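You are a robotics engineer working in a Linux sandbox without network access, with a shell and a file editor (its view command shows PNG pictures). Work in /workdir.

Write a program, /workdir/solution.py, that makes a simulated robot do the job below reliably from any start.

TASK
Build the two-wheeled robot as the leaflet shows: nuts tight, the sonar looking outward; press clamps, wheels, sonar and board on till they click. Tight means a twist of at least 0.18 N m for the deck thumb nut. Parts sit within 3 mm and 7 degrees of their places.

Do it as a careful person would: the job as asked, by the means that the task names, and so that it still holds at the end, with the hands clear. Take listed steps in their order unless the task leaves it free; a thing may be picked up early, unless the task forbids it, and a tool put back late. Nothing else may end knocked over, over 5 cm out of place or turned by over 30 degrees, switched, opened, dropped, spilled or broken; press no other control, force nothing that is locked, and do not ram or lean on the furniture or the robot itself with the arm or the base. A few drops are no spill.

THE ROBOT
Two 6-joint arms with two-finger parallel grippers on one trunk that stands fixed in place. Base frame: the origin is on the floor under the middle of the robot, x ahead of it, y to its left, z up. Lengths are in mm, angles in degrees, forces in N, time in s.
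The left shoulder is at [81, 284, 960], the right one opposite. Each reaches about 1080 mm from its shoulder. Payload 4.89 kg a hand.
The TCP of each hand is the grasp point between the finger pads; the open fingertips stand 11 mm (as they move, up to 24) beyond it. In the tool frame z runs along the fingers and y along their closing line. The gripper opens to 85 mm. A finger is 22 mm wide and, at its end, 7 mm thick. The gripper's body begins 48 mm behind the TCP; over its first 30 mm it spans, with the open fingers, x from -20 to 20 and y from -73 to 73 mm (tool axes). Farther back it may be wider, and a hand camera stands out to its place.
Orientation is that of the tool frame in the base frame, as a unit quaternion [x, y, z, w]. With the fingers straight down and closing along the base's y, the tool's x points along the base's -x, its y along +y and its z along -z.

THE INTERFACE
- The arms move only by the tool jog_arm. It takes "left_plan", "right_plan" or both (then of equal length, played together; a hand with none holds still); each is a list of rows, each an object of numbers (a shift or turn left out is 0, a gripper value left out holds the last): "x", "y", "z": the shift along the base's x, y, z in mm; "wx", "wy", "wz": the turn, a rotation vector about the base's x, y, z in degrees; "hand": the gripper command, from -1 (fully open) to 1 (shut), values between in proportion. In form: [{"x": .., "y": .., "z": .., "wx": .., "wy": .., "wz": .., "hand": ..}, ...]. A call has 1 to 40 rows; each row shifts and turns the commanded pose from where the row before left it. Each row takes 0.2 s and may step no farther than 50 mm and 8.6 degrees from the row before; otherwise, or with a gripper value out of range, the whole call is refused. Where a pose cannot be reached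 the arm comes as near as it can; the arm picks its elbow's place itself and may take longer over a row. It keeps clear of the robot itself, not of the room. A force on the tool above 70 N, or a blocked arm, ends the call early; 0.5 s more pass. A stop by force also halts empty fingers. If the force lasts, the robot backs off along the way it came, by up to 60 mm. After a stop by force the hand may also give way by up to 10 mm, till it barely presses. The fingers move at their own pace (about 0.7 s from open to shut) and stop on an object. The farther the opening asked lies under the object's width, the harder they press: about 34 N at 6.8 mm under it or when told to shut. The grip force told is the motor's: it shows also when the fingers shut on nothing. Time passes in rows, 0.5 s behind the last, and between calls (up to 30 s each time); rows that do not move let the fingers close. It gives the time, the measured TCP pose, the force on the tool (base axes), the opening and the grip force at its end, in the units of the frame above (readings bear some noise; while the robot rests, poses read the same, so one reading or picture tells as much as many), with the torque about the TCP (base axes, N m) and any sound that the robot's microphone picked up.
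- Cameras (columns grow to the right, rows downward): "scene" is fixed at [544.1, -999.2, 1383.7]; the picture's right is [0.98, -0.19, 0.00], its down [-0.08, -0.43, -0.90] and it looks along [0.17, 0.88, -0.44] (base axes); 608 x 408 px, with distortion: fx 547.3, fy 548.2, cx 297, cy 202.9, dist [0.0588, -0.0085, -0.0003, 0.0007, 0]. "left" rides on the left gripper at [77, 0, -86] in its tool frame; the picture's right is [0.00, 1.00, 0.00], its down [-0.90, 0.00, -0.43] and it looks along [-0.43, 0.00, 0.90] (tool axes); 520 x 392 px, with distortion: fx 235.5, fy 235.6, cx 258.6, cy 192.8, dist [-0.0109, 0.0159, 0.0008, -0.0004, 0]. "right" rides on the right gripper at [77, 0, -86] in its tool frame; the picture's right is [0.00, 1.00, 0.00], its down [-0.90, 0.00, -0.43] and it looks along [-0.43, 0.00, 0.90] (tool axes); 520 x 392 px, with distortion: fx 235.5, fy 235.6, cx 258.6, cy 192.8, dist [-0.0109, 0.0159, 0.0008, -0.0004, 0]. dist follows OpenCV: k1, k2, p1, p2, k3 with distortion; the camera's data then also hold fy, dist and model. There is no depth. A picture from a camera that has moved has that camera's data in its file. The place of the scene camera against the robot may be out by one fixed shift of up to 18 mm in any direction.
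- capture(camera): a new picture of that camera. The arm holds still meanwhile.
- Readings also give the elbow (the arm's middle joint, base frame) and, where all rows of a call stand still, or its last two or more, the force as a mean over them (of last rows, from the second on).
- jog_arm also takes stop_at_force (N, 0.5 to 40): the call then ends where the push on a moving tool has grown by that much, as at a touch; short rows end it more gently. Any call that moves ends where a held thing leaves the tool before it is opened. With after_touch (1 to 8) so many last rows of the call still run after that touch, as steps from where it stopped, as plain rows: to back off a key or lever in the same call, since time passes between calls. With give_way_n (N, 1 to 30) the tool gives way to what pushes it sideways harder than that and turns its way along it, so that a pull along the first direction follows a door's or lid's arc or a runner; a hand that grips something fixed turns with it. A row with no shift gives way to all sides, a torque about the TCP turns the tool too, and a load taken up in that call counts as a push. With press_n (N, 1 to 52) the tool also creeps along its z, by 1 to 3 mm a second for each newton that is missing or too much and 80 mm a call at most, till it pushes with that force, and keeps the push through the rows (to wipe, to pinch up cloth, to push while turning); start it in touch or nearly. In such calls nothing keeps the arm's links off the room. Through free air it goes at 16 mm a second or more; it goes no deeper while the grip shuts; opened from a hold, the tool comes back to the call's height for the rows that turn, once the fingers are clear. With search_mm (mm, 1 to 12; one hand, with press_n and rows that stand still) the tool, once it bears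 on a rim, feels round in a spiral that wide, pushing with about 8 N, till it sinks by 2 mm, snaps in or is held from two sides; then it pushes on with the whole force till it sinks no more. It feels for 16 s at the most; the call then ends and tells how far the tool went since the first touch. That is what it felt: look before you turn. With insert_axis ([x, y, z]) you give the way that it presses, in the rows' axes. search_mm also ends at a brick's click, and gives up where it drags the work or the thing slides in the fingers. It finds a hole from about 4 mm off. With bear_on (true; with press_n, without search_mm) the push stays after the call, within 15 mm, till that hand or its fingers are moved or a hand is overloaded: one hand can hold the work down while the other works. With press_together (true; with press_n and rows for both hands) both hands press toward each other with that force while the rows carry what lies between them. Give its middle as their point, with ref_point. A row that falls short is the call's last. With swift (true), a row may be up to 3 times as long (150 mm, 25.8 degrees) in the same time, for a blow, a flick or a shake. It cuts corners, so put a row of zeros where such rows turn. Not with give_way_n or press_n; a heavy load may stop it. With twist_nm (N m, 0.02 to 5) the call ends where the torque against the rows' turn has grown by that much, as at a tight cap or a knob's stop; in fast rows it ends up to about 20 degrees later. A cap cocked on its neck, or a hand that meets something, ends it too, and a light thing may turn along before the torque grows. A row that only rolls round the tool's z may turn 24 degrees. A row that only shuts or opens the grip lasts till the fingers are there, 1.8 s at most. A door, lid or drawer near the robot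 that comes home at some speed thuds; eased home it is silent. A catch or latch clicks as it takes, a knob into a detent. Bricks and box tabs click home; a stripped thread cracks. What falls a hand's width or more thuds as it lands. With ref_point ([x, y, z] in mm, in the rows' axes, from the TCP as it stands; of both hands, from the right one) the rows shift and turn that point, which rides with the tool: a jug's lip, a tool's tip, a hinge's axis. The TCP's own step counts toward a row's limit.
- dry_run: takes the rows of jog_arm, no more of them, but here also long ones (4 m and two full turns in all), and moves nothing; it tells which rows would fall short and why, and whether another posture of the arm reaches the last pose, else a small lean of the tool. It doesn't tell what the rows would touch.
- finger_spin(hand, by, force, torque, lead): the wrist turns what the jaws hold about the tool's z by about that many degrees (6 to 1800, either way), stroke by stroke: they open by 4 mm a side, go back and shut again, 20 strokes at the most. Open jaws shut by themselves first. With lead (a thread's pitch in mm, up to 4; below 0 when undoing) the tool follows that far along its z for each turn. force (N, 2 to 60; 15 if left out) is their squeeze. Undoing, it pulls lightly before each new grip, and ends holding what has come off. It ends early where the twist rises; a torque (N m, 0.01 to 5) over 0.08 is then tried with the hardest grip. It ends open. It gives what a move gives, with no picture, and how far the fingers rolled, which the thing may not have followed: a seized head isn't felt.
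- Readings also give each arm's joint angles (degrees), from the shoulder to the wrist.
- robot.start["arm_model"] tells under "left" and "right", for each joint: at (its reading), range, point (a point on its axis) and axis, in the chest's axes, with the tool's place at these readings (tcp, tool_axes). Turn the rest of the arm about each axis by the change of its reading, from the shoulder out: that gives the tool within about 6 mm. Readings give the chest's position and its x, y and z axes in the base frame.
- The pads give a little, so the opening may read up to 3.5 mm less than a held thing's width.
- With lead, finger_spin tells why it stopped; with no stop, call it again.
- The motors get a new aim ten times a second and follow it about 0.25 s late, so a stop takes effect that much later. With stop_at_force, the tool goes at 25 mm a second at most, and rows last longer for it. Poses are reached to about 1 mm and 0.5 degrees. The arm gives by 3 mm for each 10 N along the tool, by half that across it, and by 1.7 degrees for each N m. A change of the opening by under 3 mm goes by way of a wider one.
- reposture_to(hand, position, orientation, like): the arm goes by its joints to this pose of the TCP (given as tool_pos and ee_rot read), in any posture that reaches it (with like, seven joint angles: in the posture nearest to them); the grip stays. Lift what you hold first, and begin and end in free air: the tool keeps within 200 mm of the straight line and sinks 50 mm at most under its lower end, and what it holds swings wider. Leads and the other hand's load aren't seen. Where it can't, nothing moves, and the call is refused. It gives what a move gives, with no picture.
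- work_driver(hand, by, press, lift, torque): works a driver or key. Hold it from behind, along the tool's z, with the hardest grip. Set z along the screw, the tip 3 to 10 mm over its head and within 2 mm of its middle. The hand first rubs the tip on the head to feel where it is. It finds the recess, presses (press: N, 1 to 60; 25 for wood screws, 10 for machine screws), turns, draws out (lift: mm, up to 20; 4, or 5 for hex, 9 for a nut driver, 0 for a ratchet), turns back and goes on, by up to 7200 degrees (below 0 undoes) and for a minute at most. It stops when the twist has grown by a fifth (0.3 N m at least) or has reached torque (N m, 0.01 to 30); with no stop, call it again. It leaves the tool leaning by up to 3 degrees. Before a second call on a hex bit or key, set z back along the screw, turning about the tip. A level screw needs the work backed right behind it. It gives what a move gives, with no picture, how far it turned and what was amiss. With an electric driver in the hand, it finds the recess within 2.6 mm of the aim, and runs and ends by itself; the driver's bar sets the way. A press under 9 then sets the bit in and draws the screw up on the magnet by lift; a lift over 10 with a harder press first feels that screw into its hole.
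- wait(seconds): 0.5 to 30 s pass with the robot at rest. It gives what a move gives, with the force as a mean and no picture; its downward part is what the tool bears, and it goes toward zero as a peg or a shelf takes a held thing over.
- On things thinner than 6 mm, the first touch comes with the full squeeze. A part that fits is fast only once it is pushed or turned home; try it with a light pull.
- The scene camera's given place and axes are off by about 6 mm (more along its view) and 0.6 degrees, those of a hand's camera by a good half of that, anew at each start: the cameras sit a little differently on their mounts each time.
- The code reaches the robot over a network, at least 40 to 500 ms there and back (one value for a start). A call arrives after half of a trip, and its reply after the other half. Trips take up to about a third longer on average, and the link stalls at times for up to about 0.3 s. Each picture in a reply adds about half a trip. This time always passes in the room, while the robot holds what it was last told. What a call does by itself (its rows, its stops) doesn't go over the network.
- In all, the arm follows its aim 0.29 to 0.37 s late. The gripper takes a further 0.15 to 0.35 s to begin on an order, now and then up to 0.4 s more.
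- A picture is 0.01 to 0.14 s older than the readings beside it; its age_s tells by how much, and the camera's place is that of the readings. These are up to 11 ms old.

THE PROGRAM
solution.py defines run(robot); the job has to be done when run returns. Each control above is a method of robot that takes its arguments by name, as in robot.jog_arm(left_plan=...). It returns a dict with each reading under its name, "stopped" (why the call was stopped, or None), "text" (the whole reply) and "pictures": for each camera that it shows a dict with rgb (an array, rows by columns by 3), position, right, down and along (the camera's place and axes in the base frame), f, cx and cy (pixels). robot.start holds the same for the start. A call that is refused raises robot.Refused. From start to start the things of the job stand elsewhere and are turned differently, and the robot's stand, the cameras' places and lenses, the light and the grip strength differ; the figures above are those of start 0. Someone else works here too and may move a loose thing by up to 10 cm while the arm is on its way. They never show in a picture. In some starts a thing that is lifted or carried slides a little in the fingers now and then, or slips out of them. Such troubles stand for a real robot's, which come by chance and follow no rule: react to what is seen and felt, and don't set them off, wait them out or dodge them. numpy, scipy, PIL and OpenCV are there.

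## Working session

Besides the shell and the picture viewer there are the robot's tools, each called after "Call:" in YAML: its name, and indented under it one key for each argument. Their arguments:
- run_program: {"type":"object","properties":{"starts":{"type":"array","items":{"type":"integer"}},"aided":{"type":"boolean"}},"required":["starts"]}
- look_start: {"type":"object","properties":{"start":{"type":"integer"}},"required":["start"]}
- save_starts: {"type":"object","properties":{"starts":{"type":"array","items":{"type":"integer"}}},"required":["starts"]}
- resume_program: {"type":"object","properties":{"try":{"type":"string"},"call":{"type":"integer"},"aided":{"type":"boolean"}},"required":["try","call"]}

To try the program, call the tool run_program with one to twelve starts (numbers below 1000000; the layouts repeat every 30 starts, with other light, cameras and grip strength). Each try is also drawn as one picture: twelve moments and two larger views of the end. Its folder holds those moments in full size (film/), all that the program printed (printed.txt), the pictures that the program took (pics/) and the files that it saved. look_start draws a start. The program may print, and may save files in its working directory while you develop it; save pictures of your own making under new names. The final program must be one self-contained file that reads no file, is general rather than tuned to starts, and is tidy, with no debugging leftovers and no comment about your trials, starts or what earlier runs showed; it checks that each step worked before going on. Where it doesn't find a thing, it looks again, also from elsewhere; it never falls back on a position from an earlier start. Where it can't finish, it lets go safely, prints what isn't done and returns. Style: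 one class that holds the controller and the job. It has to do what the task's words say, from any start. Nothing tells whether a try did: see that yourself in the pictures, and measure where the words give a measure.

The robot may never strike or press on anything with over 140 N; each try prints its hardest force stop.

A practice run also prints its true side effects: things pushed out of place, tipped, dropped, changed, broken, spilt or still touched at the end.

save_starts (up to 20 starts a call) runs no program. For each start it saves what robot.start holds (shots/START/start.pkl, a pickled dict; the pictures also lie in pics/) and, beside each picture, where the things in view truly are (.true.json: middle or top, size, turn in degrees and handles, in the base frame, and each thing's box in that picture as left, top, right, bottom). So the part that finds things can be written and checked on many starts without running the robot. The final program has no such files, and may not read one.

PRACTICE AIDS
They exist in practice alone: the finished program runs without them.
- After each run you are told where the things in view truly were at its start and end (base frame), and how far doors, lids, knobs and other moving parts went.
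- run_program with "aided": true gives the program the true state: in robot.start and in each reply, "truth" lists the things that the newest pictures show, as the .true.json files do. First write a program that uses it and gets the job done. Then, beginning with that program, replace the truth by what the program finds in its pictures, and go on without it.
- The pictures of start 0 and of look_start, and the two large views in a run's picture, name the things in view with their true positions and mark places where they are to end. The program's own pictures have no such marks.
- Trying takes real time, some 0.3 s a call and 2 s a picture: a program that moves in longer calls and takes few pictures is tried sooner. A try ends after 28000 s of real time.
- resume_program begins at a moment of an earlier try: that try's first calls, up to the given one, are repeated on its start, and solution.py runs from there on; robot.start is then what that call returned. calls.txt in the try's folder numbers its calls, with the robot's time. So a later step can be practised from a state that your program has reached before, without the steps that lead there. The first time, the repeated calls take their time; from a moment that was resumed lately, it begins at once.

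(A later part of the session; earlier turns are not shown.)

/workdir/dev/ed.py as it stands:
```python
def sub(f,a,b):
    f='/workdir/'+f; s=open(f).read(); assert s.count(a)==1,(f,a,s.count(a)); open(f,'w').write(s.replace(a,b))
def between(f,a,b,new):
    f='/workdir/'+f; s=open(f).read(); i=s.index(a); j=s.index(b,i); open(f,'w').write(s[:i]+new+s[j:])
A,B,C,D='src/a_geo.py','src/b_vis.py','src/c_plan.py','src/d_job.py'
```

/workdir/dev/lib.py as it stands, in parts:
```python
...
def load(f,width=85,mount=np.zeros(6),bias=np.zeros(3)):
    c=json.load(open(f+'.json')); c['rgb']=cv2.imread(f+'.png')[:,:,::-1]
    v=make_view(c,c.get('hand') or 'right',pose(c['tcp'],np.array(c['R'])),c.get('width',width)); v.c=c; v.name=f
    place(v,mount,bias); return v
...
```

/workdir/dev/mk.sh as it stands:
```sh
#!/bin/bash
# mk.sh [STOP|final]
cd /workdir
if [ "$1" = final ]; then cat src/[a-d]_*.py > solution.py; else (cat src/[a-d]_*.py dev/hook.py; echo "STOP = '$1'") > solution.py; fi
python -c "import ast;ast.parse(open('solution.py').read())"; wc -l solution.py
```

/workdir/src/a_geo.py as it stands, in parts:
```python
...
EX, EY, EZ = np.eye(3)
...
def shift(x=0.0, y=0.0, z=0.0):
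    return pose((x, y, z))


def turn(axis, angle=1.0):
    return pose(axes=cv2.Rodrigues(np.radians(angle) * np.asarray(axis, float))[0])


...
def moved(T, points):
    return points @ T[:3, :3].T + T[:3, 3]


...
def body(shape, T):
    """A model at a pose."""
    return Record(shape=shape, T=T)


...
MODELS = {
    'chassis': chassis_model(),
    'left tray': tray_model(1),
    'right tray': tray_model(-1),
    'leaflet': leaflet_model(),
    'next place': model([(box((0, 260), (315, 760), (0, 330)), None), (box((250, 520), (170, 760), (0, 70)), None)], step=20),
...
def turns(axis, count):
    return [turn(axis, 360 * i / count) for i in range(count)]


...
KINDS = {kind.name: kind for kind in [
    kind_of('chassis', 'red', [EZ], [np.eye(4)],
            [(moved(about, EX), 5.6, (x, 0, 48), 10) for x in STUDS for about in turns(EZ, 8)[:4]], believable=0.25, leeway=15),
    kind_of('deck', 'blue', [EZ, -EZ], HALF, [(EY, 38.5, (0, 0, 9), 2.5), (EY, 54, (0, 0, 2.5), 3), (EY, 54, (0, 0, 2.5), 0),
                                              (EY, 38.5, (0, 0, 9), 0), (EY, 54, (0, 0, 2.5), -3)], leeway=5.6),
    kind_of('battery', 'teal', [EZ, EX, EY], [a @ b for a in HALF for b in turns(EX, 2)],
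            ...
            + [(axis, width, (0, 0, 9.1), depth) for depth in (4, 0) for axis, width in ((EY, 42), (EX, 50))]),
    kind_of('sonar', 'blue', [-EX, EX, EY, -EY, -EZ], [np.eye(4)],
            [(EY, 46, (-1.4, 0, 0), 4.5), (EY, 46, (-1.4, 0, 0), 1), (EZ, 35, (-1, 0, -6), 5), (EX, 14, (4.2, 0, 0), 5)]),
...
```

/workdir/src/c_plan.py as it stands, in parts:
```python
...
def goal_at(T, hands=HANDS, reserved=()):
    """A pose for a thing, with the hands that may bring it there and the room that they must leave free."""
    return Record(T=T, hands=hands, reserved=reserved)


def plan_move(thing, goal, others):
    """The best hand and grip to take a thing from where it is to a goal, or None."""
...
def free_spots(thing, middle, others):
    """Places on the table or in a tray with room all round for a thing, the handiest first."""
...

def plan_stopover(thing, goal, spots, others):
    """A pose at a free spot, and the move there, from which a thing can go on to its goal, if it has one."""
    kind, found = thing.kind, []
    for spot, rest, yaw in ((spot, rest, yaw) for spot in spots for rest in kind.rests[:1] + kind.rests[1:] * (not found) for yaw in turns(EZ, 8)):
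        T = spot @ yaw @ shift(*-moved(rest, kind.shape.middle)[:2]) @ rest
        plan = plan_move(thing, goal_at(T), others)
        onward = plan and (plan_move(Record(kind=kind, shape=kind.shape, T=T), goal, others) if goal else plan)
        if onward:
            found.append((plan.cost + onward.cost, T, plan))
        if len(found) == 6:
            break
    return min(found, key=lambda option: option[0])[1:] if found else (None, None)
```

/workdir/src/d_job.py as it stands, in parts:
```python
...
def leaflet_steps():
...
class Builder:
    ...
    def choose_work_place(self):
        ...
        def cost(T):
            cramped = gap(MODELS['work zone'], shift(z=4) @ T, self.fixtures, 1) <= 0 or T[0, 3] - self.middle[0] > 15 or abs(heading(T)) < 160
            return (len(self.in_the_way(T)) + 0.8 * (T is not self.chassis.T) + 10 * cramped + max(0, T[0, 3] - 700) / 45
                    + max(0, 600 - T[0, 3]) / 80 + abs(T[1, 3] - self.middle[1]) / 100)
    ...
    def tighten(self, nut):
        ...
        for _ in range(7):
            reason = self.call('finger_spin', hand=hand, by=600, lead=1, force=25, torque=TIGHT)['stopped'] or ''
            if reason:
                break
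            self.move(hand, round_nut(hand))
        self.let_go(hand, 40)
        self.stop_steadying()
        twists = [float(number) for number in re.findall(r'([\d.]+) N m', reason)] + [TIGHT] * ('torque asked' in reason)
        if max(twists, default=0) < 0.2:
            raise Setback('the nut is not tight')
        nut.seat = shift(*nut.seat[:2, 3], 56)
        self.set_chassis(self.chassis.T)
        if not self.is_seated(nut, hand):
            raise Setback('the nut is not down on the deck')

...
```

Call:
run_program:
  starts: [1038,1039,1040,1041,1042,1043]
  aided: true

```text
start 1038: the program ran to its end; ended at 1948 s after 644 calls; force stops 0; side effects: none; picture: runs/029_start1038/film.png
truly, at the start (base frame, mm): robot chassis middle [800.0, -79.0, 770.0], turned -96.0 degrees; drive motor middle [675.0, 98.0, 754.0], turned -90.0 degrees; deck pillar middle [778.0, 105.0, 760.0], turned -141.0 degrees; drive motor middle [693.0, -258.0, 754.0], turned -87.0 degrees; deck pillar middle [578.0, -59.0, 756.0], turned 128.0 degrees; battery pack middle [645.0, -25.0, 750.0], turned 127.0 degrees; top deck middle [841.0, 248.0, 757.0], turned 162.0 degrees; motor clamp middle [762.0, 11.0, 754.0], turned 101.0 degrees; motor clamp middle [645.0, -88.0, 754.0], turned -100.0 degrees; drive wheel middle [675.0, 215.0, 770.0], turned 70.0 degrees; drive wheel middle [694.0, -374.0, 770.0], turned 69.0 degrees; deck thumb nut middle [734.0, 151.0, 751.0], turned -11.0 degrees; deck thumb nut middle [770.0, -441.0, 747.0], turned -76.0 degrees; control board middle [763.0, -235.0, 755.0], turned 178.0 degrees; sonar head middle [591.0, -386.0, 747.0], turned -113.0 degrees; first robot tray middle [740.0, 145.0, 747.0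], turned -90.0 degrees
truly, at the end (base frame, mm): robot chassis middle [691.0, -96.0, 770.0], turned -99.0 degrees; drive motor middle [696.0, -64.0, 766.0], turned 45.0 degrees; deck pillar middle [755.0, -105.0, 768.0], turned -123.0 degrees; drive motor middle [687.0, -128.0, 766.0], turned 84.0 degrees; deck pillar middle [656.0, -90.0, 768.0], turned 92.0 degrees; battery pack middle [726.0, -101.0, 762.0], turned 81.0 degrees; top deck middle [705.0, -98.0, 790.0], turned 81.0 degrees; motor clamp middle [695.0, -70.0, 767.0], turned 82.0 degrees; motor clamp middle [687.0, -122.0, 767.0], turned -99.0 degrees; drive wheel middle [699.0, -38.0, 766.0], turned 104.0 degrees; drive wheel middle [683.0, -153.0, 766.0], turned -7.0 degrees; deck thumb nut middle [656.0, -91.0, 796.0], turned -88.0 degrees; deck thumb nut middle [754.0, -106.0, 796.0], turned 17.0 degrees; control board middle [705.0, -98.0, 800.0], turned 81.0 degrees; sonar head middle [620.0, -85.0, 770.0], turned -98.0 degrees; second robot tray middle [758.0, -303.0, 747.0], turned -89.0 degrees
Setback: the chassis slipped out of the fingers.
Setback: the battery slipped out of the fingers.

start 1039: the program ran to its end; ended at 2015 s after 705 calls; force stops 0; side effects: none; picture: runs/029_start1039/film.png
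truly, at the start (base frame, mm): robot chassis middle [842.0, 55.0, 770.0], turned -85.0 degrees; drive motor middle [775.0, 198.0, 754.0], turned -92.0 degrees; deck pillar middle [754.0, 265.0, 760.0], turned -107.0 degrees; drive motor middle [775.0, -158.0, 754.0], turned -87.0 degrees; deck pillar middle [975.0, -51.0, 756.0], turned 23.0 degrees; battery pack middle [816.0, 382.0, 750.0], turned -157.0 degrees; top deck middle [884.0, 259.0, 754.0], turned 98.0 degrees; motor clamp middle [707.0, -24.0, 754.0], turned -67.0 degrees; motor clamp middle [793.0, -337.0, 754.0], turned -13.0 degrees; drive wheel middle [775.0, 315.0, 770.0], turned 70.0 degrees; drive wheel middle [775.0, -275.0, 770.0], turned 68.0 degrees; deck thumb nut middle [729.0, 396.0, 747.0], turned 166.0 degrees; deck thumb nut middle [688.0, 24.0, 747.0], turned 86.0 degrees; control board middle [777.0, -92.0, 752.0], turned 96.0 degrees; sonar head middle [723.0, -399.0, 747.0], turned 54.0 degrees; first robot tray middle [840.0, 245.0, 747.0], turned -90.0 degrees
truly, at the end (base frame, mm): robot chassis middle [731.0, 28.0, 770.0], turned -91.0 degrees; drive motor middle [731.0, 60.0, 766.0], turned 88.0 degrees; deck pillar middle [695.0, 28.0, 768.0], turned -113.0 degrees; drive motor middle [730.0, -4.0, 766.0], turned 89.0 degrees; deck pillar middle [794.0, 26.0, 768.0], turned -8.0 degrees; battery pack middle [766.0, 27.0, 762.0], turned -91.0 degrees; top deck middle [746.0, 27.0, 790.0], turned 89.0 degrees; motor clamp middle [732.0, 54.0, 767.0], turned 90.0 degrees; drive wheel middle [731.0, 86.0, 766.0], turned 175.0 degrees; drive wheel middle [730.0, -30.0, 766.0], turned 57.0 degrees; deck thumb nut middle [795.0, 27.0, 796.0], turned 128.0 degrees; deck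 thumb nut middle [695.0, 28.0, 796.0], turned 70.0 degrees; control board middle [746.0, 27.0, 800.0], turned 89.0 degrees; sonar head middle [659.0, 29.0, 770.0], turned -91.0 degrees

start 1040: the program ran to its end; ended at 1574 s after 591 calls; force stops 0; side effects: none; picture: runs/029_start1040/film.png
truly, at the start (base frame, mm): robot chassis middle [826.0, -54.0, 770.0], turned -84.0 degrees; drive motor middle [725.0, 148.0, 754.0], turned -91.0 degrees; deck pillar middle [706.0, 333.0, 756.0], turned 141.0 degrees; drive motor middle [731.0, -205.0, 754.0], turned -87.0 degrees; deck pillar middle [889.0, 49.0, 756.0], turned 70.0 degrees; battery pack middle [860.0, 386.0, 750.0], turned -148.0 degrees; top deck middle [883.0, 243.0, 758.0], turned -147.0 degrees; motor clamp middle [780.0, 60.0, 754.0], turned -111.0 degrees; motor clamp middle [816.0, -145.0, 756.0], turned 12.0 degrees; drive wheel middle [725.0, 265.0, 770.0], turned 70.0 degrees; drive wheel middle [732.0, -322.0, 770.0], turned 69.0 degrees; deck thumb nut middle [650.0, 113.0, 747.0], turned -110.0 degrees; deck thumb nut middle [629.0, -345.0, 747.0], turned -58.0 degrees; control board middle [670.0, -42.0, 749.0], turned 160.0 degrees; sonar head middle [819.0, -270.0, 751.0], turned -180.0 degrees; first robot tray middle [790.0, 195.0, 747.0], turned -90.0 degrees
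truly, at the end (base frame, mm): robot chassis middle [681.0, -29.0, 770.0], turned -89.0 degrees; drive motor middle [681.0, 3.0, 766.0], turned 91.0 degrees; deck pillar middle [645.0, -29.0, 768.0], turned 130.0 degrees; drive motor middle [682.0, -61.0, 766.0], turned 93.0 degrees; deck pillar middle [745.0, -28.0, 768.0], turned 72.0 degrees; battery pack middle [716.0, -28.0, 762.0], turned 91.0 degrees; top deck middle [695.0, -29.0, 790.0], turned -90.0 degrees; motor clamp middle [681.0, -3.0, 767.0], turned -89.0 degrees; motor clamp middle [682.0, -55.0, 767.0], turned 91.0 degrees; drive wheel middle [680.0, 29.0, 766.0], turned 140.0 degrees; drive wheel middle [682.0, -87.0, 766.0], turned 2.0 degrees; deck thumb nut middle [645.0, -30.0, 796.0], turned -166.0 degrees; deck thumb nut middle [745.0, -28.0, 796.0], turned -40.0 degrees; control board middle [695.0, -29.0, 800.0], turned -90.0 degrees; sonar head middle [609.0, -30.0, 771.0], turned -88.0 degrees; second robot tray middle [796.0, -251.0, 747.0], turned -89.0 degrees

start 1041: the program ran to its end; ended at 1930 s after 673 calls; force stops 0; side effects: none; picture: runs/029_start1041/film.png
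truly, at the start (base frame, mm): robot chassis middle [765.0, -28.0, 770.0], turned -88.0 degrees; drive motor middle [725.0, 149.0, 754.0], turned -91.0 degrees; deck pillar middle [654.0, 245.0, 756.0], turned -127.0 degrees; drive motor middle [725.0, -208.0, 754.0], turned -87.0 degrees; deck pillar middle [745.0, 54.0, 756.0], turned 161.0 degrees; battery pack middle [839.0, 69.0, 750.0], turned -1.0 degrees; top deck middle [878.0, 262.0, 758.0], turned -64.0 degrees; motor clamp middle [891.0, -72.0, 754.0], turned 115.0 degrees; motor clamp middle [638.0, 46.0, 754.0], turned 81.0 degrees; drive wheel middle [725.0, 265.0, 770.0], turned 70.0 degrees; drive wheel middle [725.0, -325.0, 770.0], turned 69.0 degrees; deck thumb nut middle [738.0, 356.0, 747.0], turned 137.0 degrees; deck thumb nut middle [663.0, -381.0, 747.0], turned 160.0 degrees; control board middle [958.0, -296.0, 749.0], turned 91.0 degrees; sonar head middle [637.0, -70.0, 747.0], turned 154.0 degrees; second robot tray middle [790.0, -255.0, 747.0], turned -90.0 degrees
truly, at the end (base frame, mm): robot chassis middle [679.0, -30.0, 770.0], turned -91.0 degrees; drive motor middle [679.0, 2.0, 766.0], turned 80.0 degrees; deck pillar middle [643.0, -30.0, 768.0], turned -136.0 degrees; drive motor middle [679.0, -62.0, 766.0], turned 89.0 degrees; deck pillar middle [743.0, -30.0, 768.0], turned -174.0 degrees; battery pack middle [714.0, -30.0, 762.0], turned 89.0 degrees; top deck middle [694.0, -30.0, 790.0], turned -91.0 degrees; motor clamp middle [679.0, -4.0, 767.0], turned 89.0 degrees; drive wheel middle [679.0, 28.0, 766.0], turned 96.0 degrees; drive wheel middle [679.0, -88.0, 766.0], turned 13.0 degrees; deck thumb nut middle [743.0, -31.0, 796.0], turned -8.0 degrees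; deck thumb nut middle [643.0, -30.0, 796.0], turned 113.0 degrees; control board middle [694.0, -30.0, 800.0], turned 89.0 degrees; sonar head middle [607.0, -29.0, 770.0], turned -91.0 degrees; second robot tray middle [790.0, -255.0, 747.0], turned -90.0 degrees
Setback: the nut slipped out of the fingers.
Setback: the nut slipped out of the fingers.

start 1042: the program ran to its end; ended at 4502 s after 1773 calls; force stops 0; side effects: none; picture: runs/029_start1042/film.png
truly, at the start (base frame, mm): robot chassis middle [865.0, -58.0, 770.0], turned 104.0 degrees; drive motor middle [775.0, 148.0, 754.0], turned -90.0 degrees; deck pillar middle [717.0, -91.0, 756.0], turned 20.0 degrees; drive motor middle [775.0, -208.0, 754.0], turned -88.0 degrees; deck pillar middle [954.0, -222.0, 760.0], turned 42.0 degrees; battery pack middle [684.0, 213.0, 750.0], turned -45.0 degrees; top deck middle [947.0, 303.0, 757.0], turned -63.0 degrees; motor clamp middle [947.0, 118.0, 758.0], turned 93.0 degrees; motor clamp middle [749.0, -282.0, 758.0], turned -80.0 degrees; drive wheel middle [775.0, 265.0, 770.0], turned 70.0 degrees; drive wheel middle [775.0, -325.0, 770.0], turned 69.0 degrees; deck thumb nut middle [787.0, 57.0, 747.0], turned -143.0 degrees; deck thumb nut middle [846.0, -216.0, 751.0], turned -89.0 degrees; control board middle [967.0, -341.0, 752.0], turned 160.0 degrees; sonar head middle [689.0, -14.0, 747.0], turned -134.0 degrees; first robot tray middle [840.0, 195.0, 747.0], turned -90.0 degrees
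truly, at the end (base frame, mm): robot chassis middle [816.0, -17.0, 770.0], turned -90.0 degrees; deck pillar middle [717.0, -91.0, 756.0], turned 20.0 degrees; drive motor middle [815.0, -49.0, 766.0], turned 90.0 degrees; deck pillar middle [954.0, -222.0, 760.0], turned 42.0 degrees; battery pack middle [851.0, -18.0, 762.0], turned -90.0 degrees; top deck middle [947.0, 303.0, 757.0], turned -63.0 degrees; motor clamp middle [816.0, 9.0, 767.0], turned 90.0 degrees; motor clamp middle [816.0, -43.0, 767.0], turned 90.0 degrees; drive wheel middle [816.0, 41.0, 766.0], turned 4.0 degrees; drive wheel middle [815.0, -75.0, 766.0], turned 4.0 degrees; deck thumb nut middle [680.0, 51.0, 747.0], turned -88.0 degrees; deck thumb nut middle [846.0, -216.0, 751.0], turned -89.0 degrees; control board middle [967.0, -341.0, 752.0], turned 160.0 degrees; sonar head middle [806.0, 161.0, 751.0], turned -170.0 degrees
Setback: the sonar could not be picked up.
Setback: the sonar could not be picked up.
Setback: the sonar could not be picked up.
Setback: the sonar could not be picked up.
Setback: the sonar could not be picked up.
Setback: the sonar could not be picked up.
Setback: the sonar could not be picked up.
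Setback: the sonar could not be picked up.
Not done: sonar, pillar, pillar, deck, nut, nut, board

start 1043: the program ran to its end; ended at 1695 s after 653 calls; force stops 0; side effects: none; picture: runs/029_start1043/film.png
truly, at the start (base frame, mm): robot chassis middle [863.0, 7.0, 770.0], turned -100.0 degrees; drive motor middle [775.0, 198.0, 754.0], turned -89.0 degrees; deck pillar middle [979.0, 54.0, 756.0], turned 113.0 degrees; drive motor middle [775.0, -158.0, 754.0], turned -87.0 degrees; deck pillar middle [736.0, -164.0, 760.0], turned -128.0 degrees; battery pack middle [823.0, 423.0, 750.0], turned 118.0 degrees; top deck middle [976.0, 315.0, 755.0], turned -127.0 degrees; motor clamp middle [770.0, 107.0, 754.0], turned -105.0 degrees; motor clamp middle [1070.0, -266.0, 754.0], turned 67.0 degrees; drive wheel middle [775.0, 315.0, 770.0], turned 69.0 degrees; drive wheel middle [775.0, -275.0, 770.0], turned 69.0 degrees; deck thumb nut middle [880.0, 157.0, 751.0], turned 79.0 degrees; deck thumb nut middle [825.0, -339.0, 747.0], turned 90.0 degrees; control board middle [723.0, -67.0, 749.0], turned -81.0 degrees; sonar head middle [740.0, 41.0, 747.0], turned 98.0 degrees; first robot tray middle [840.0, 245.0, 747.0], turned -90.0 degrees
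truly, at the end (base frame, mm): robot chassis middle [732.0, 20.0, 770.0], turned -91.0 degrees; drive motor middle [732.0, 52.0, 766.0], turned 88.0 degrees; deck pillar middle [797.0, 18.0, 768.0], turned 136.0 degrees; drive motor middle [732.0, -12.0, 766.0], turned 49.0 degrees; deck pillar middle [696.0, 20.0, 768.0], turned -133.0 degrees; battery pack middle [767.0, 19.0, 762.0], turned 89.0 degrees; top deck middle [746.0, 19.0, 790.0], turned -90.0 degrees; motor clamp middle [733.0, 46.0, 767.0], turned 89.0 degrees; drive wheel middle [732.0, 77.0, 766.0], turned 124.0 degrees; drive wheel middle [732.0, -38.0, 766.0], turned 179.0 degrees; deck thumb nut middle [796.0, 19.0, 796.0], turned 112.0 degrees; deck thumb nut middle [696.0, 20.0, 796.0], turned 106.0 degrees; control board middle [746.0, 19.0, 800.0], turned -90.0 degrees; sonar head middle [660.0, 20.0, 770.0], turned -90.0 degrees
```

```bash
cd /workdir; python dev/sum.py 029_
```

```text
029_start1038 | prep#74 Pr:bat put 2 Pr:cla put 2 Pr:cha put [stopped in row 7 (right hand): the held thing left the tool;] !!chassis slipped out of fin#127 s.64 | prep#137 Pr:cha put 2 | batt#158 Pr [stopped in row 8 (right hand): the held thing left the tool;] !!battery slipped out of fin#170 | batt#177 s.70 Pr 0 | moto#206 Pr h2/3 1 | moto#232 Pl 1 | clam#257 Prg0.9 h2/2 SNAP -0 | clam#283 Plg0.9 SNAP 0 | whee#309 Pr 2 st SNAP -0 | whee#343 Pl 2 st SNAP -1 | sona#379 Pr40>50 h1/0 6 SNAP prT | pill#412 Pr 0 | pill#435 Pl 0 | deck#464 Pl9>10g2.7 0 | nut#490 Pl -0 1 st [the twist at the wrist rose to the torque asked for 511.0] | nut#549 Pr h1/0 3 0 2 st [the twist at the wrist rose to the torque asked for 491.0] | boar#615 Pr6>0 SNAP 1 |end t1948 calls 644 pics 149 real 2583 cpu 231
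029_start1039 | prep#68 Pr:cla put 2 Pr:nut put 2 Pl:cha put 2 | batt#136 Pl 0 | moto#162 Pr 6 1 | moto#193 Pl 1 | clam#219 Prg0.9 12 12 12 12 SNAP 0 | clam#262 Prg0.9 12 SNAP 0 | whee#290 Pr 1 st 8 SNAP -0 | whee#328 Pl 2 st 7 7 SNAP -0 | sona#376 Pr40>50g1.8 put 3 s.87 Pr put 3 Pl50>40 h2/6 8 10 9 10 8 h1/4 6 SNAP prT | pill#484 Pl 0 | pill#514 Pr20>20 0 | deck#544 Pl9>0 0 | nut#567 Pr -0 2 st [the twist at the wrist rose to the torque asked for 376.0] | nut#620 Pl 1 2 st [the twist at the wrist rose to the torque asked for 376.0] | boar#676 Pr9>0 SNAP 1 |end t2015 calls 705 pics 169 real 2420 cpu 210
029_start1040 | prep#72 Pl:boa put 2 Pr:cha put 2 | batt#116 Pl10>10 1 | moto#146 Pr 0 | moto#176 Pl 1 | clam#202 Pr9>0g0.9 SNAP -0 | clam#225 Prg0.9 11 SNAP -0 | whee#254 Pr 1 st SNAP -1 | whee#290 Pl 2 st SNAP -0 | sona#327 Pr50>40 h2/3 6 SNAP prT | pill#362 Pl 0 | pill#390 Pl -0 | deck#414 Pl 0 | nut#439 Plg2.7 4 0 0 st [the twist at the wrist rose to the torque asked for 383.0] | nut#500 Pr -0 1 st [the twist at the wrist rose to the torque asked for 352.0] | boar#560 Pl SNAP 2 |end t1574 calls 591 pics 134 real 2065 cpu 176
029_start1041 | prep#54 Pr:son s.88 Pr:son put 2 Pl:cla put 2 Pr:cha put 2 | batt#125 Pl h4/1 0 | moto#150 Pr 2 | moto#174 Pl 1 | clam#197 Prg0.9 h1/1 12 SNAP 0 | clam#225 Plg0.9 SNAP 1 | whee#246 Pr 2 st SNAP -1 | whee#278 Pl 2 st SNAP -1 | sona#310 Pr put 3 Pr50>40 h1/5 9 9 9 6 SNAP prT | pill#374 Pl 0 | pill#398 Pl 0 | deck#421 Pl 1 | nut#444 Pr 4 h4/1 0 1 st [it turns too hard, or the strokes slip, at about 0.24 N m 52] | nut#499 Pl [stopped in row 8 (left hand): the held thing left the tool; ] !!nut slipped out of fingers#513 | nut#522 s- s- s.72 Pl [stopped in row 12 (left hand): the held thing left the tool;] !!nut slipped out of fingers#577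 | nut#584 s.67 Pl7>10 2 0 2 st [it turns too hard, or the strokes slip, at about 0.24 N m 38] | boar#647 Pr SNAP 2 |end t1930 calls 673 pics 183 real 2385 cpu 206
029_start1042 | prep#73 Pl:nut put 2 Pr:cha10>10g0.9 put 2 | batt#111 Pl20>20g1.8 0 | moto#137 Pr 6 1 | moto#170 Pl 0 | clam#199 Prg0.9 h2/1 SNAP 0 | clam#223 Pl30>30 SNAP 0 | whee#250 Pr 2 st SNAP -1 | whee#285 Pl 2 st 8 SNAP -1 | sona#324 Pl40>50g1.8 put 2 s.83 Pl50>40g1.8 put 2 s.91 Pl40>50g1.8 put 2 s.83 Pl40>50g1.8 put 2 s.89 Pl40>50g1.8 put 2 s.81 Pl40>50g1.8 put 2 s.89 Pl40>50g1.8 put 2 !!sonar could not be picked up#498 (…) |end t4502 calls 1773 pics 373 real 3561 cpu 611
029_start1043 | prep#69 Pr:boa put 1 Pl:son put 3 Pl:cla put 3 Pl:cha put 2 | batt#152 Pl 0 | moto#178 Pr 1 | moto#206 Pl 1 | clam#234 Pr40>40g2.7 put 2 Prg0.9 SNAP 0 | clam#276 Plg0.9 SNAP 0 | whee#298 Pr 1 st SNAP -1 | whee#330 Pl 2 st SNAP -1 | sona#364 Pl put 3 Pl50>40 h1/4 5 SNAP prT | pill#421 Pr 0 | pill#445 Pl20>20 0 | deck#473 Pl33>40g3.6 h1/1 -0 | nut#500 Pr s.68 Pr 0 2 st [the twist at the wrist rose to the torque asked for 404.0] | nut#569 Pl 1 2 st [the twist at the wrist rose to the torque asked for 394.0] | boar#622 Pr SNAP 1 |end t1695 calls 653 pics 147 real 2233 cpu 163
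```

View /workdir/runs/029_start1038/film.png

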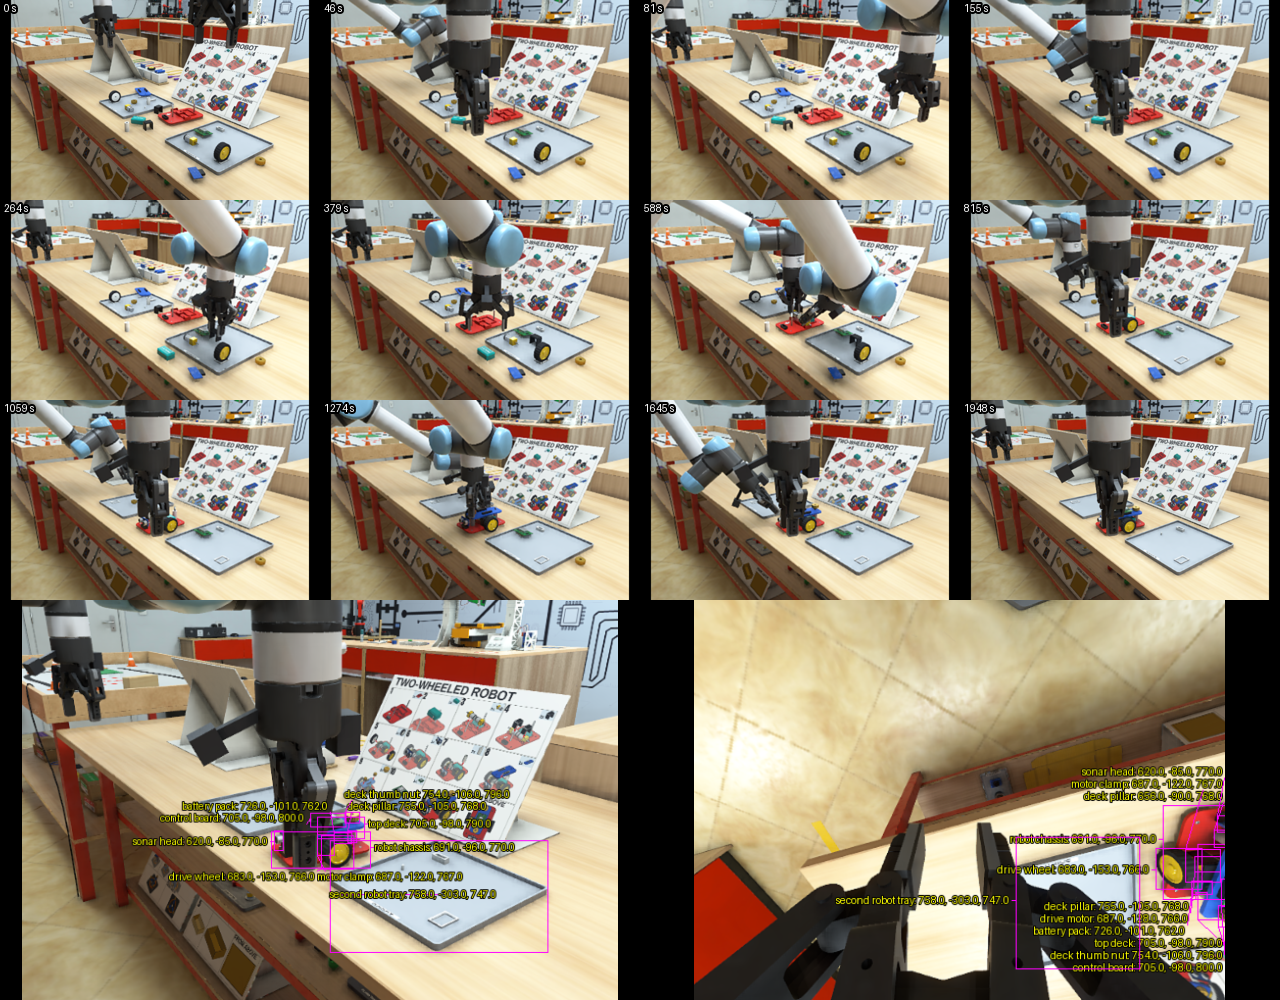

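```bash
cd /workdir && sed -n '/do_step sonar/,$p' runs/029_start1042/trace.txt | head -24 | cut -c1-200; grep -A3 -E 'survey \[' runs/029_start1042/trace.txt | head -3; cat > /tmp/t4.py <<'EOF'
import pickle,glob
for run in sorted(glob.glob('/workdir/runs/029*')):
    L=pickle.load(open(run+'/log.pkl','rb'))['views']; last={}
    for m in L[-12:]:
        for t in m['truth'] or []:
            if any(k in t['name'] for k in ('motor','wheel','head','board','pack','top deck')): last[(t['name'],round(t['centre'][1]/25))]=t
    print(run[-4:],[(t['name'].split()[-1],t['centre'][2],t['yaw'],t.get('tilt'),t.get('foot_top_z')) for t in last.values() if t['name'].endswith('motor')], [(t['name'].split()[-1],t.get('tilt')) for t in last.values() if not t['name'].endswith('motor')])
print([t for t in L[0]['truth']+L[5]['truth']+L[6]['truth'] if t['name'].endswith('motor')][:2])
EOF
python /tmp/t4.py
```

```text
t765 #324 do_step sonar
  #330 refine sonar True [684.3 -8.8 11.4|-21.6 90.0 114.6] d0.2 ['0.83', '0.89'] truth[0.4, -1.1, -0.3]
  #330 pick sonar left w35 g1.8 cost7.7 lean 40>50 roll -99>-34 open 51>45
  #337 refine sonar True [684.3 -8.9 11.5|8.1 90.0 144.1] d0.1 ['0.84', '0.88', '0.85'] truth[0.4, -0.9, -0.4]
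  #342 put [773.7 150.1 26.9|90.0 0.0 -45.0]
  #346 feel 4.4 [-1.1, 0.3, 4.4] [-0.2, -0.3, 0.8] [0.0, 0.0, 0.02] True 34.6
  #356 refine sonar False [772.8 150.3 27.4|90.1 -0.5 -44.9] d0.0 ['0.04', '0.03'] truth[26.1, -10.6, -16.5]
  search sonar 2 ('0.83', '[804.8 135.7 15.1|89.8 89.3 -11.2]') 1s
  #365 refine sonar True [804.5 135.7 15.5|-95.3 90.0 164.0] d0.6 ['0.83', '0.88'] truth[0.4, -0.6, -0.4]
  #365 pick sonar left w35 g1.8 cost7.7 lean 50>40 roll 0>-62 open 51>45
  #369 refine sonar True [804.5 135.7 15.6|-83.4 90.0 175.7] d0.1 ['0.82', '0.88', '0.85'] truth[0.3, -0.5, -0.5]
  #373 put [774.9 147.3 26.9|-90.0 0.0 90.0]
  #375 feel 4.4 [-0.1, 0.3, 4.4] [-0.3, -1.1, 0.7] [0.02, -0.03, 0.01] True 34.7
  #383 refine sonar False [774.8 147.6 27.3|-90.1 -0.0 90.2] d0.0 ['0.02', '0.05'] truth[11.3, 24.2, -16.3]
  search sonar 2 ('0.91', '[786.8 179.7 15.1|-168.6 89.4 -22.5]') 1s
  #388 refine sonar True [786.8 179.7 15.6|-46.0 90.0 100.2] d0.5 ['0.83', '0.89'] truth[0.3, -0.4, -0.5]
  #388 pick sonar left w35 g1.8 cost7.8 lean 40>50 roll -107>-34 open 51>45
  #392 refine sonar True [786.8 179.6 15.4|-36.4 90.0 109.5] d0.3 ['0.83', '0.85', '0.85'] truth[0.3, -0.2, -0.3]
  #396 put [773.7 150.1 26.9|90.0 0.0 -45.0]
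  #398 feel 4.5 [0.1, -0.5, 4.5] [0.2, 0.5, 0.6] [-0.01, -0.01, 0.04] True 34.6
  #406 refine sonar False [773.9 149.6 27.4|90.0 -0.1 -44.9] d0.0 ['0.04', '0.03'] truth[25.0, -11.9, -16.4]
  search sonar 2 ('0.83', '[804.5 133.1 14.9|160.8 88.9 58.1]') 1s
  #413 refine sonar True [804.3 133.3 15.5|-81.8 90.0 175.8] d0.7 ['0.83', '0.88'] truth[0.5, -0.1, -0.4]
  #413 pick sonar left w35 g1.8 cost7.8 lean 40>50 roll -1>-120 open 51>45
t163 survey [[-3.4, 1.8, -7.4, 0.1, -0.2, -0.1, 0.0, 0.7, 0.0], [1.5, 1.9, 3.0, 0.1, 0.2, -0.1, -0.0, -0.7, 0.7]] [841. -29.  -0.]
    chassis [865.3 -57.9 -0.0|-0.0 -0.0 13.6]
    deck [947.2 303.5 11.1|-0.5 -0.0 27.0]
1038 [('motor', 766.0, 45.0, 90, [756.0, 776.0]), ('motor', 766.0, 47.0, 90, [756.0, 776.0]), ('motor', 766.0, 45.0, 90, [756.0, 776.0])] [('pack', 0), ('deck', 0), ('clamp', 0), ('clamp', 0), ('wheel', 90), ('wheel', 90), ('board', 6), ('head', 0), ('board', 0)]
1039 [('motor', 766.0, 88.0, 90, [756.0, 776.0]), ('motor', 766.0, 89.0, 90, [756.0, 777.0])] [('pack', 0), ('deck', 0), ('clamp', 0), ('clamp', 0), ('wheel', 90), ('wheel', 90), ('board', 9), ('head', 0), ('board', 1)]
1040 [('motor', 766.0, 92.0, 90, [756.0, 777.0]), ('motor', 766.0, 93.0, 90, [756.0, 776.0])] [('pack', 0), ('deck', 0), ('clamp', 0), ('clamp', 0), ('wheel', 90), ('wheel', 90), ('board', 0), ('head', 1), ('board', 1)]
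1041 [('motor', 766.0, 51.0, 90, [756.0, 776.0]), ('motor', 766.0, 91.0, 90, [756.0, 776.0])] [('pack', 0), ('deck', 0), ('clamp', 0), ('clamp', 0), ('wheel', 90), ('wheel', 90), ('board', 0), ('head', 1), ('board', 0)]
1042 [('motor', 766.0, 53.0, 90, [756.0, 776.0]), ('motor', 766.0, 90.0, 90, [756.0, 776.0])] [('pack', 0), ('deck', 0), ('clamp', 0), ('clamp', 0), ('wheel', 90), ('wheel', 90), ('board', 8), ('head', 90), ('head', 90)]
1043 [('motor', 766.0, 88.0, 90, [756.0, 776.0]), ('motor', 766.0, 47.0, 90, [756.0, 776.0]), ('motor', 766.0, 49.0, 90, [756.0, 776.0])] [('pack', 0), ('deck', 0), ('clamp', 0), ('clamp', 0), ('wheel', 90), ('wheel', 90), ('board', 0), ('head', 1), ('board', 1)]
[{'name': 'drive motor', 'centre': [775.0, 198.0, 754.0], 'size': [20.0, 20.0, 57.0], 'yaw': -89.0, 'tilt': 90, 'foot_top_z': [744.0, 764.0]}, {'name': 'drive motor', 'centre': [775.0, -158.0, 754.0], 'size': [20.0, 20.0, 57.0], 'yaw': -87.0, 'tilt': 90, 'foot_top_z': [744.0, 764.0]}]
```

```bash
cd /workdir && cat > /tmp/p.py <<'EOF'
exec(open('/workdir/dev/ed.py').read())
sub(A,"[-EX, EX, EY, -EY, -EZ]","[-EX, EX]")
s=open('/workdir/'+C).read(); i=s.index("def plan_stopover(")
open('/workdir/'+C,'w').write(s[:i]+'''def plan_stopover(thing, goal, spots, others):
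    """A pose at a free spot, and the move there, from which a thing can go on to its goal, if it has one."""
    def options(rest):
        for spot, yaw in itertools.product(spots, turns(EZ, 8)):
            T = spot @ yaw @ shift(*-moved(rest, thing.shape.middle)[:2]) @ rest
            plan = plan_move(thing, goal_at(T), others)
            onward = plan and (plan_move(Record(kind=thing.kind, shape=thing.shape, T=T), goal, others) if goal else plan)
            if onward:
                yield plan.cost + onward.cost, T, plan

    for rest in thing.kind.rests:
        found = list(itertools.islice(options(rest), 6))
        if found:
            return min(found, key=lambda option: option[0])[1:]
    return None, None
''')
sub(D,"max(0, T[0, 3] - 700) / 45","max(0, T[0, 3] - 700) / 12")
sub(D,"if max(twists, default=0) < 0.2:","if max(twists, default=0) < (0.2 if self.attempt < 3 else 0.18):")
EOF
python /tmp/p.py; cat > /tmp/t5.py <<'EOF'
exec(open('/workdir/dev/lib.py').read()); exec(open('/workdir/src/d_job.py').read())
steps=leaflet_steps(); K=KINDS['sonar']
for mx,my,cx in ((841,-29,726),(841,-29,760),(841,-29,790),(841,20,726),(690,-80,620),(690,20,600)):
    mid=np.array([mx,my,0.]); trays=[body(MODELS['left tray'],shift(mx,my+225)),body(MODELS['right tray'],shift(mx,my-225))]
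    fix=trays+[body(MODELS['next place'],trays[0].T),body(MODELS['leaflet'],shift(mx+170,my))]
    C=shift(cx,my)@turn(EZ,180); ch=body(MODELS['chassis'],C); others=fix+[ch]+[body(s.kind.shape,C@s.seat) for s in steps[:7]]
    th=Record(kind=K,shape=K.shape,T=shift(mx-100,my-400)@K.rests[0]); goal=goal_at(C@steps[7].seat)
    spots=list(itertools.islice(free_spots(th,mid,others+[body(MODELS['work zone'],C)]),12)); t=time.time(); out=[]
    for sp in spots:
        ok=[i for i,yaw in enumerate(turns(EZ,8)) if plan_move(Record(kind=K,shape=K.shape,T=sp@yaw@shift(*-moved(K.rests[0],K.shape.middle)[:2])@K.rests[0]),goal,others)]
        out.append((int(sp[0,3]),int(sp[1,3]),len(ok)))
    print(mx,my,cx,out,'%.0fs'%(time.time()-t),flush=True)
EOF
OMP_NUM_THREADS=1 python /tmp/t5.py
```

```text
841 -29 726 [(781, -209, 4), (781, -249, 4), (701, -409, 5), (741, -429, 5), (821, -229, 3), (821, -269, 3), (701, -449, 4), (781, -429, 6), (841, -309, 4), (861, -229, 3), (861, -269, 2), (821, -429, 4)] 4s
841 -29 760 [(781, -209, 0), (781, -249, 0), (701, -409, 0), (741, -429, 0), (821, -229, 0), (821, -269, 0), (701, -449, 0), (781, -429, 0), (841, -309, 0), (861, -229, 0), (861, -269, 0), (821, -429, 0)] 1s
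841 -29 790 [(781, -209, 0), (781, -249, 0), (701, -409, 0), (741, -429, 0), (821, -229, 0), (821, -269, 0), (701, -449, 0), (781, -429, 0), (841, -309, 0), (861, -229, 0), (861, -269, 0), (821, -429, 0)] 1s
841 20 726 [(781, -160, 4), (781, -200, 4), (701, -360, 5), (741, -380, 5), (821, -180, 3), (821, -220, 3), (701, -400, 4), (781, -380, 6), (841, -260, 4), (861, -180, 3), (861, -220, 2), (821, -380, 4)] 3s
690 -80 620 [(630, -260, 6), (630, -300, 6), (670, -280, 6), (670, -320, 7), (710, -280, 6), (590, -480, 6), (710, -320, 7), (690, -360, 7), (550, -460, 5), (630, -480, 6), (730, -360, 7), (770, -140, 3)] 4s
690 20 600 [(630, -160, 6), (630, -200, 6), (670, -180, 7), (670, -220, 7), (710, -180, 7), (590, -380, 7), (710, -220, 7), (690, -260, 7), (750, -40, 3), (550, -360, 6), (750, 0, 3), (630, -380, 7)] 5s
```

```bash
cd /workdir && sed -i 's/for mx,my,cx in .*/for mx,my,cx in ((841,-29,735),(841,-29,745),(841,-29,752),(841,-80,735),(841,-80,745),(841,60,745)):/' /tmp/t5.py && OMP_NUM_THREADS=1 python /tmp/t5.py | cut -c1-150; python - <<'EOF'
import json,glob
R={}
for s in range(30):
    for f in glob.glob(f'/workdir/shots/{s}/pics/*.true.json'):
        d=json.load(open(f)); d=d if isinstance(d,list) else d.get('things',d)
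        for t in d:
            if 'tray' in t['name'] or 'chassis' in t['name']: R.setdefault(s,{})[t['name'].split()[0]]=(t.get('centre') or t.get('middle'))[:2]
for s,v in R.items(): print(s,v)
EOF
```

```text
841 -29 735 [(781, -209, 4), (781, -249, 4), (701, -409, 5), (741, -429, 5), (821, -229, 3), (821, -269, 3), (701, -449, 4), (781, -429, 6), (841, -30
841 -29 745 [(781, -209, 5), (781, -249, 4), (701, -409, 5), (741, -429, 5), (821, -229, 3), (821, -269, 3), (701, -449, 4), (781, -429, 6), (841, -30
841 -29 752 [(781, -209, 5), (781, -249, 4), (701, -409, 4), (741, -429, 4), (821, -229, 3), (821, -269, 3), (701, -449, 4), (781, -429, 4), (841, -30
841 -80 735 [(781, -260, 6), (781, -300, 6), (701, -460, 6), (741, -480, 6), (821, -280, 5), (821, -320, 6), (701, -500, 6), (781, -480, 6), (841, -36
841 -80 745 [(781, -260, 5), (781, -300, 4), (701, -460, 5), (741, -480, 5), (821, -280, 3), (821, -320, 3), (701, -500, 4), (781, -480, 6), (841, -36
841 60 745 [(781, -120, 3), (781, -160, 2), (701, -320, 0), (741, -340, 0), (821, -140, 2), (821, -180, 2), (701, -360, 0), (781, -340, 0), (841, -220
0 {'robot': [830.0, 98.0], 'second': [800.0, -174.0]}
1 {'robot': [729.0, -119.0], 'second': [690.0, -305.0]}
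2 {'robot': [678.0, 25.0], 'second': [619.0, -218.0]}
3 {'robot': [739.0, 58.0], 'second': [790.0, -155.0]}
4 {'robot': [683.0, -76.0], 'second': [640.0, -305.0]}
5 {'robot': [870.0, 20.0], 'second': [840.0, -205.0]}
6 {'robot': [664.0, -83.0], 'second': [690.0, -305.0]}
7 {'robot': [748.0, 45.0], 'second': [681.0, -203.0]}
8 {'robot': [547.0, 43.0], 'first': [657.0, 325.0]}
9 {'robot': [812.0, -72.0], 'first': [740.0, 145.0]}
10 {'robot': [879.0, 18.0], 'first': [840.0, 245.0]}
11 {'robot': [831.0, 32.0], 'second': [759.0, -185.0]}
12 {'robot': [842.0, 20.0], 'second': [790.0, -205.0]}
13 {'robot': [812.0, -133.0], 'first': [790.0, 95.0]}
14 {'robot': [838.0, 58.0], 'second': [790.0, -205.0]}
15 {'robot': [806.0, -108.0], 'first': [790.0, 145.0]}
16 {'robot': [768.0, 65.0], 'second': [740.0, -155.0]}
17 {'robot': [720.0, -130.0], 'first': [698.0, 110.0]}
18 {'robot': [800.0, -79.0], 'second': [758.0, -303.0]}
19 {'robot': [842.0, 55.0], 'first': [840.0, 245.0]}
20 {'robot': [826.0, -54.0], 'second': [796.0, -251.0]}
21 {'robot': [765.0, -28.0], 'second': [790.0, -255.0]}
22 {'robot': [865.0, -58.0], 'second': [840.0, -255.0]}
23 {'robot': [863.0, 7.0], 'first': [840.0, 245.0]}
24 {'robot': [822.0, 71.0], 'second': [790.0, -205.0]}
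25 {'robot': [834.0, -58.0], 'second': [794.0, -261.0]}
26 {'robot': [762.0, -51.0], 'second': [740.0, -255.0]}
27 {'robot': [823.0, -8.0], 'second': [740.0, -255.0]}
28 {'robot': [741.0, -40.0], 'second': [690.0, -305.0]}
29 {'robot': [660.0, -32.0], 'second': [695.0, -261.0]}
```

```bash
cd /workdir && dev/mk.sh
```

```text
1546 solution.py
```

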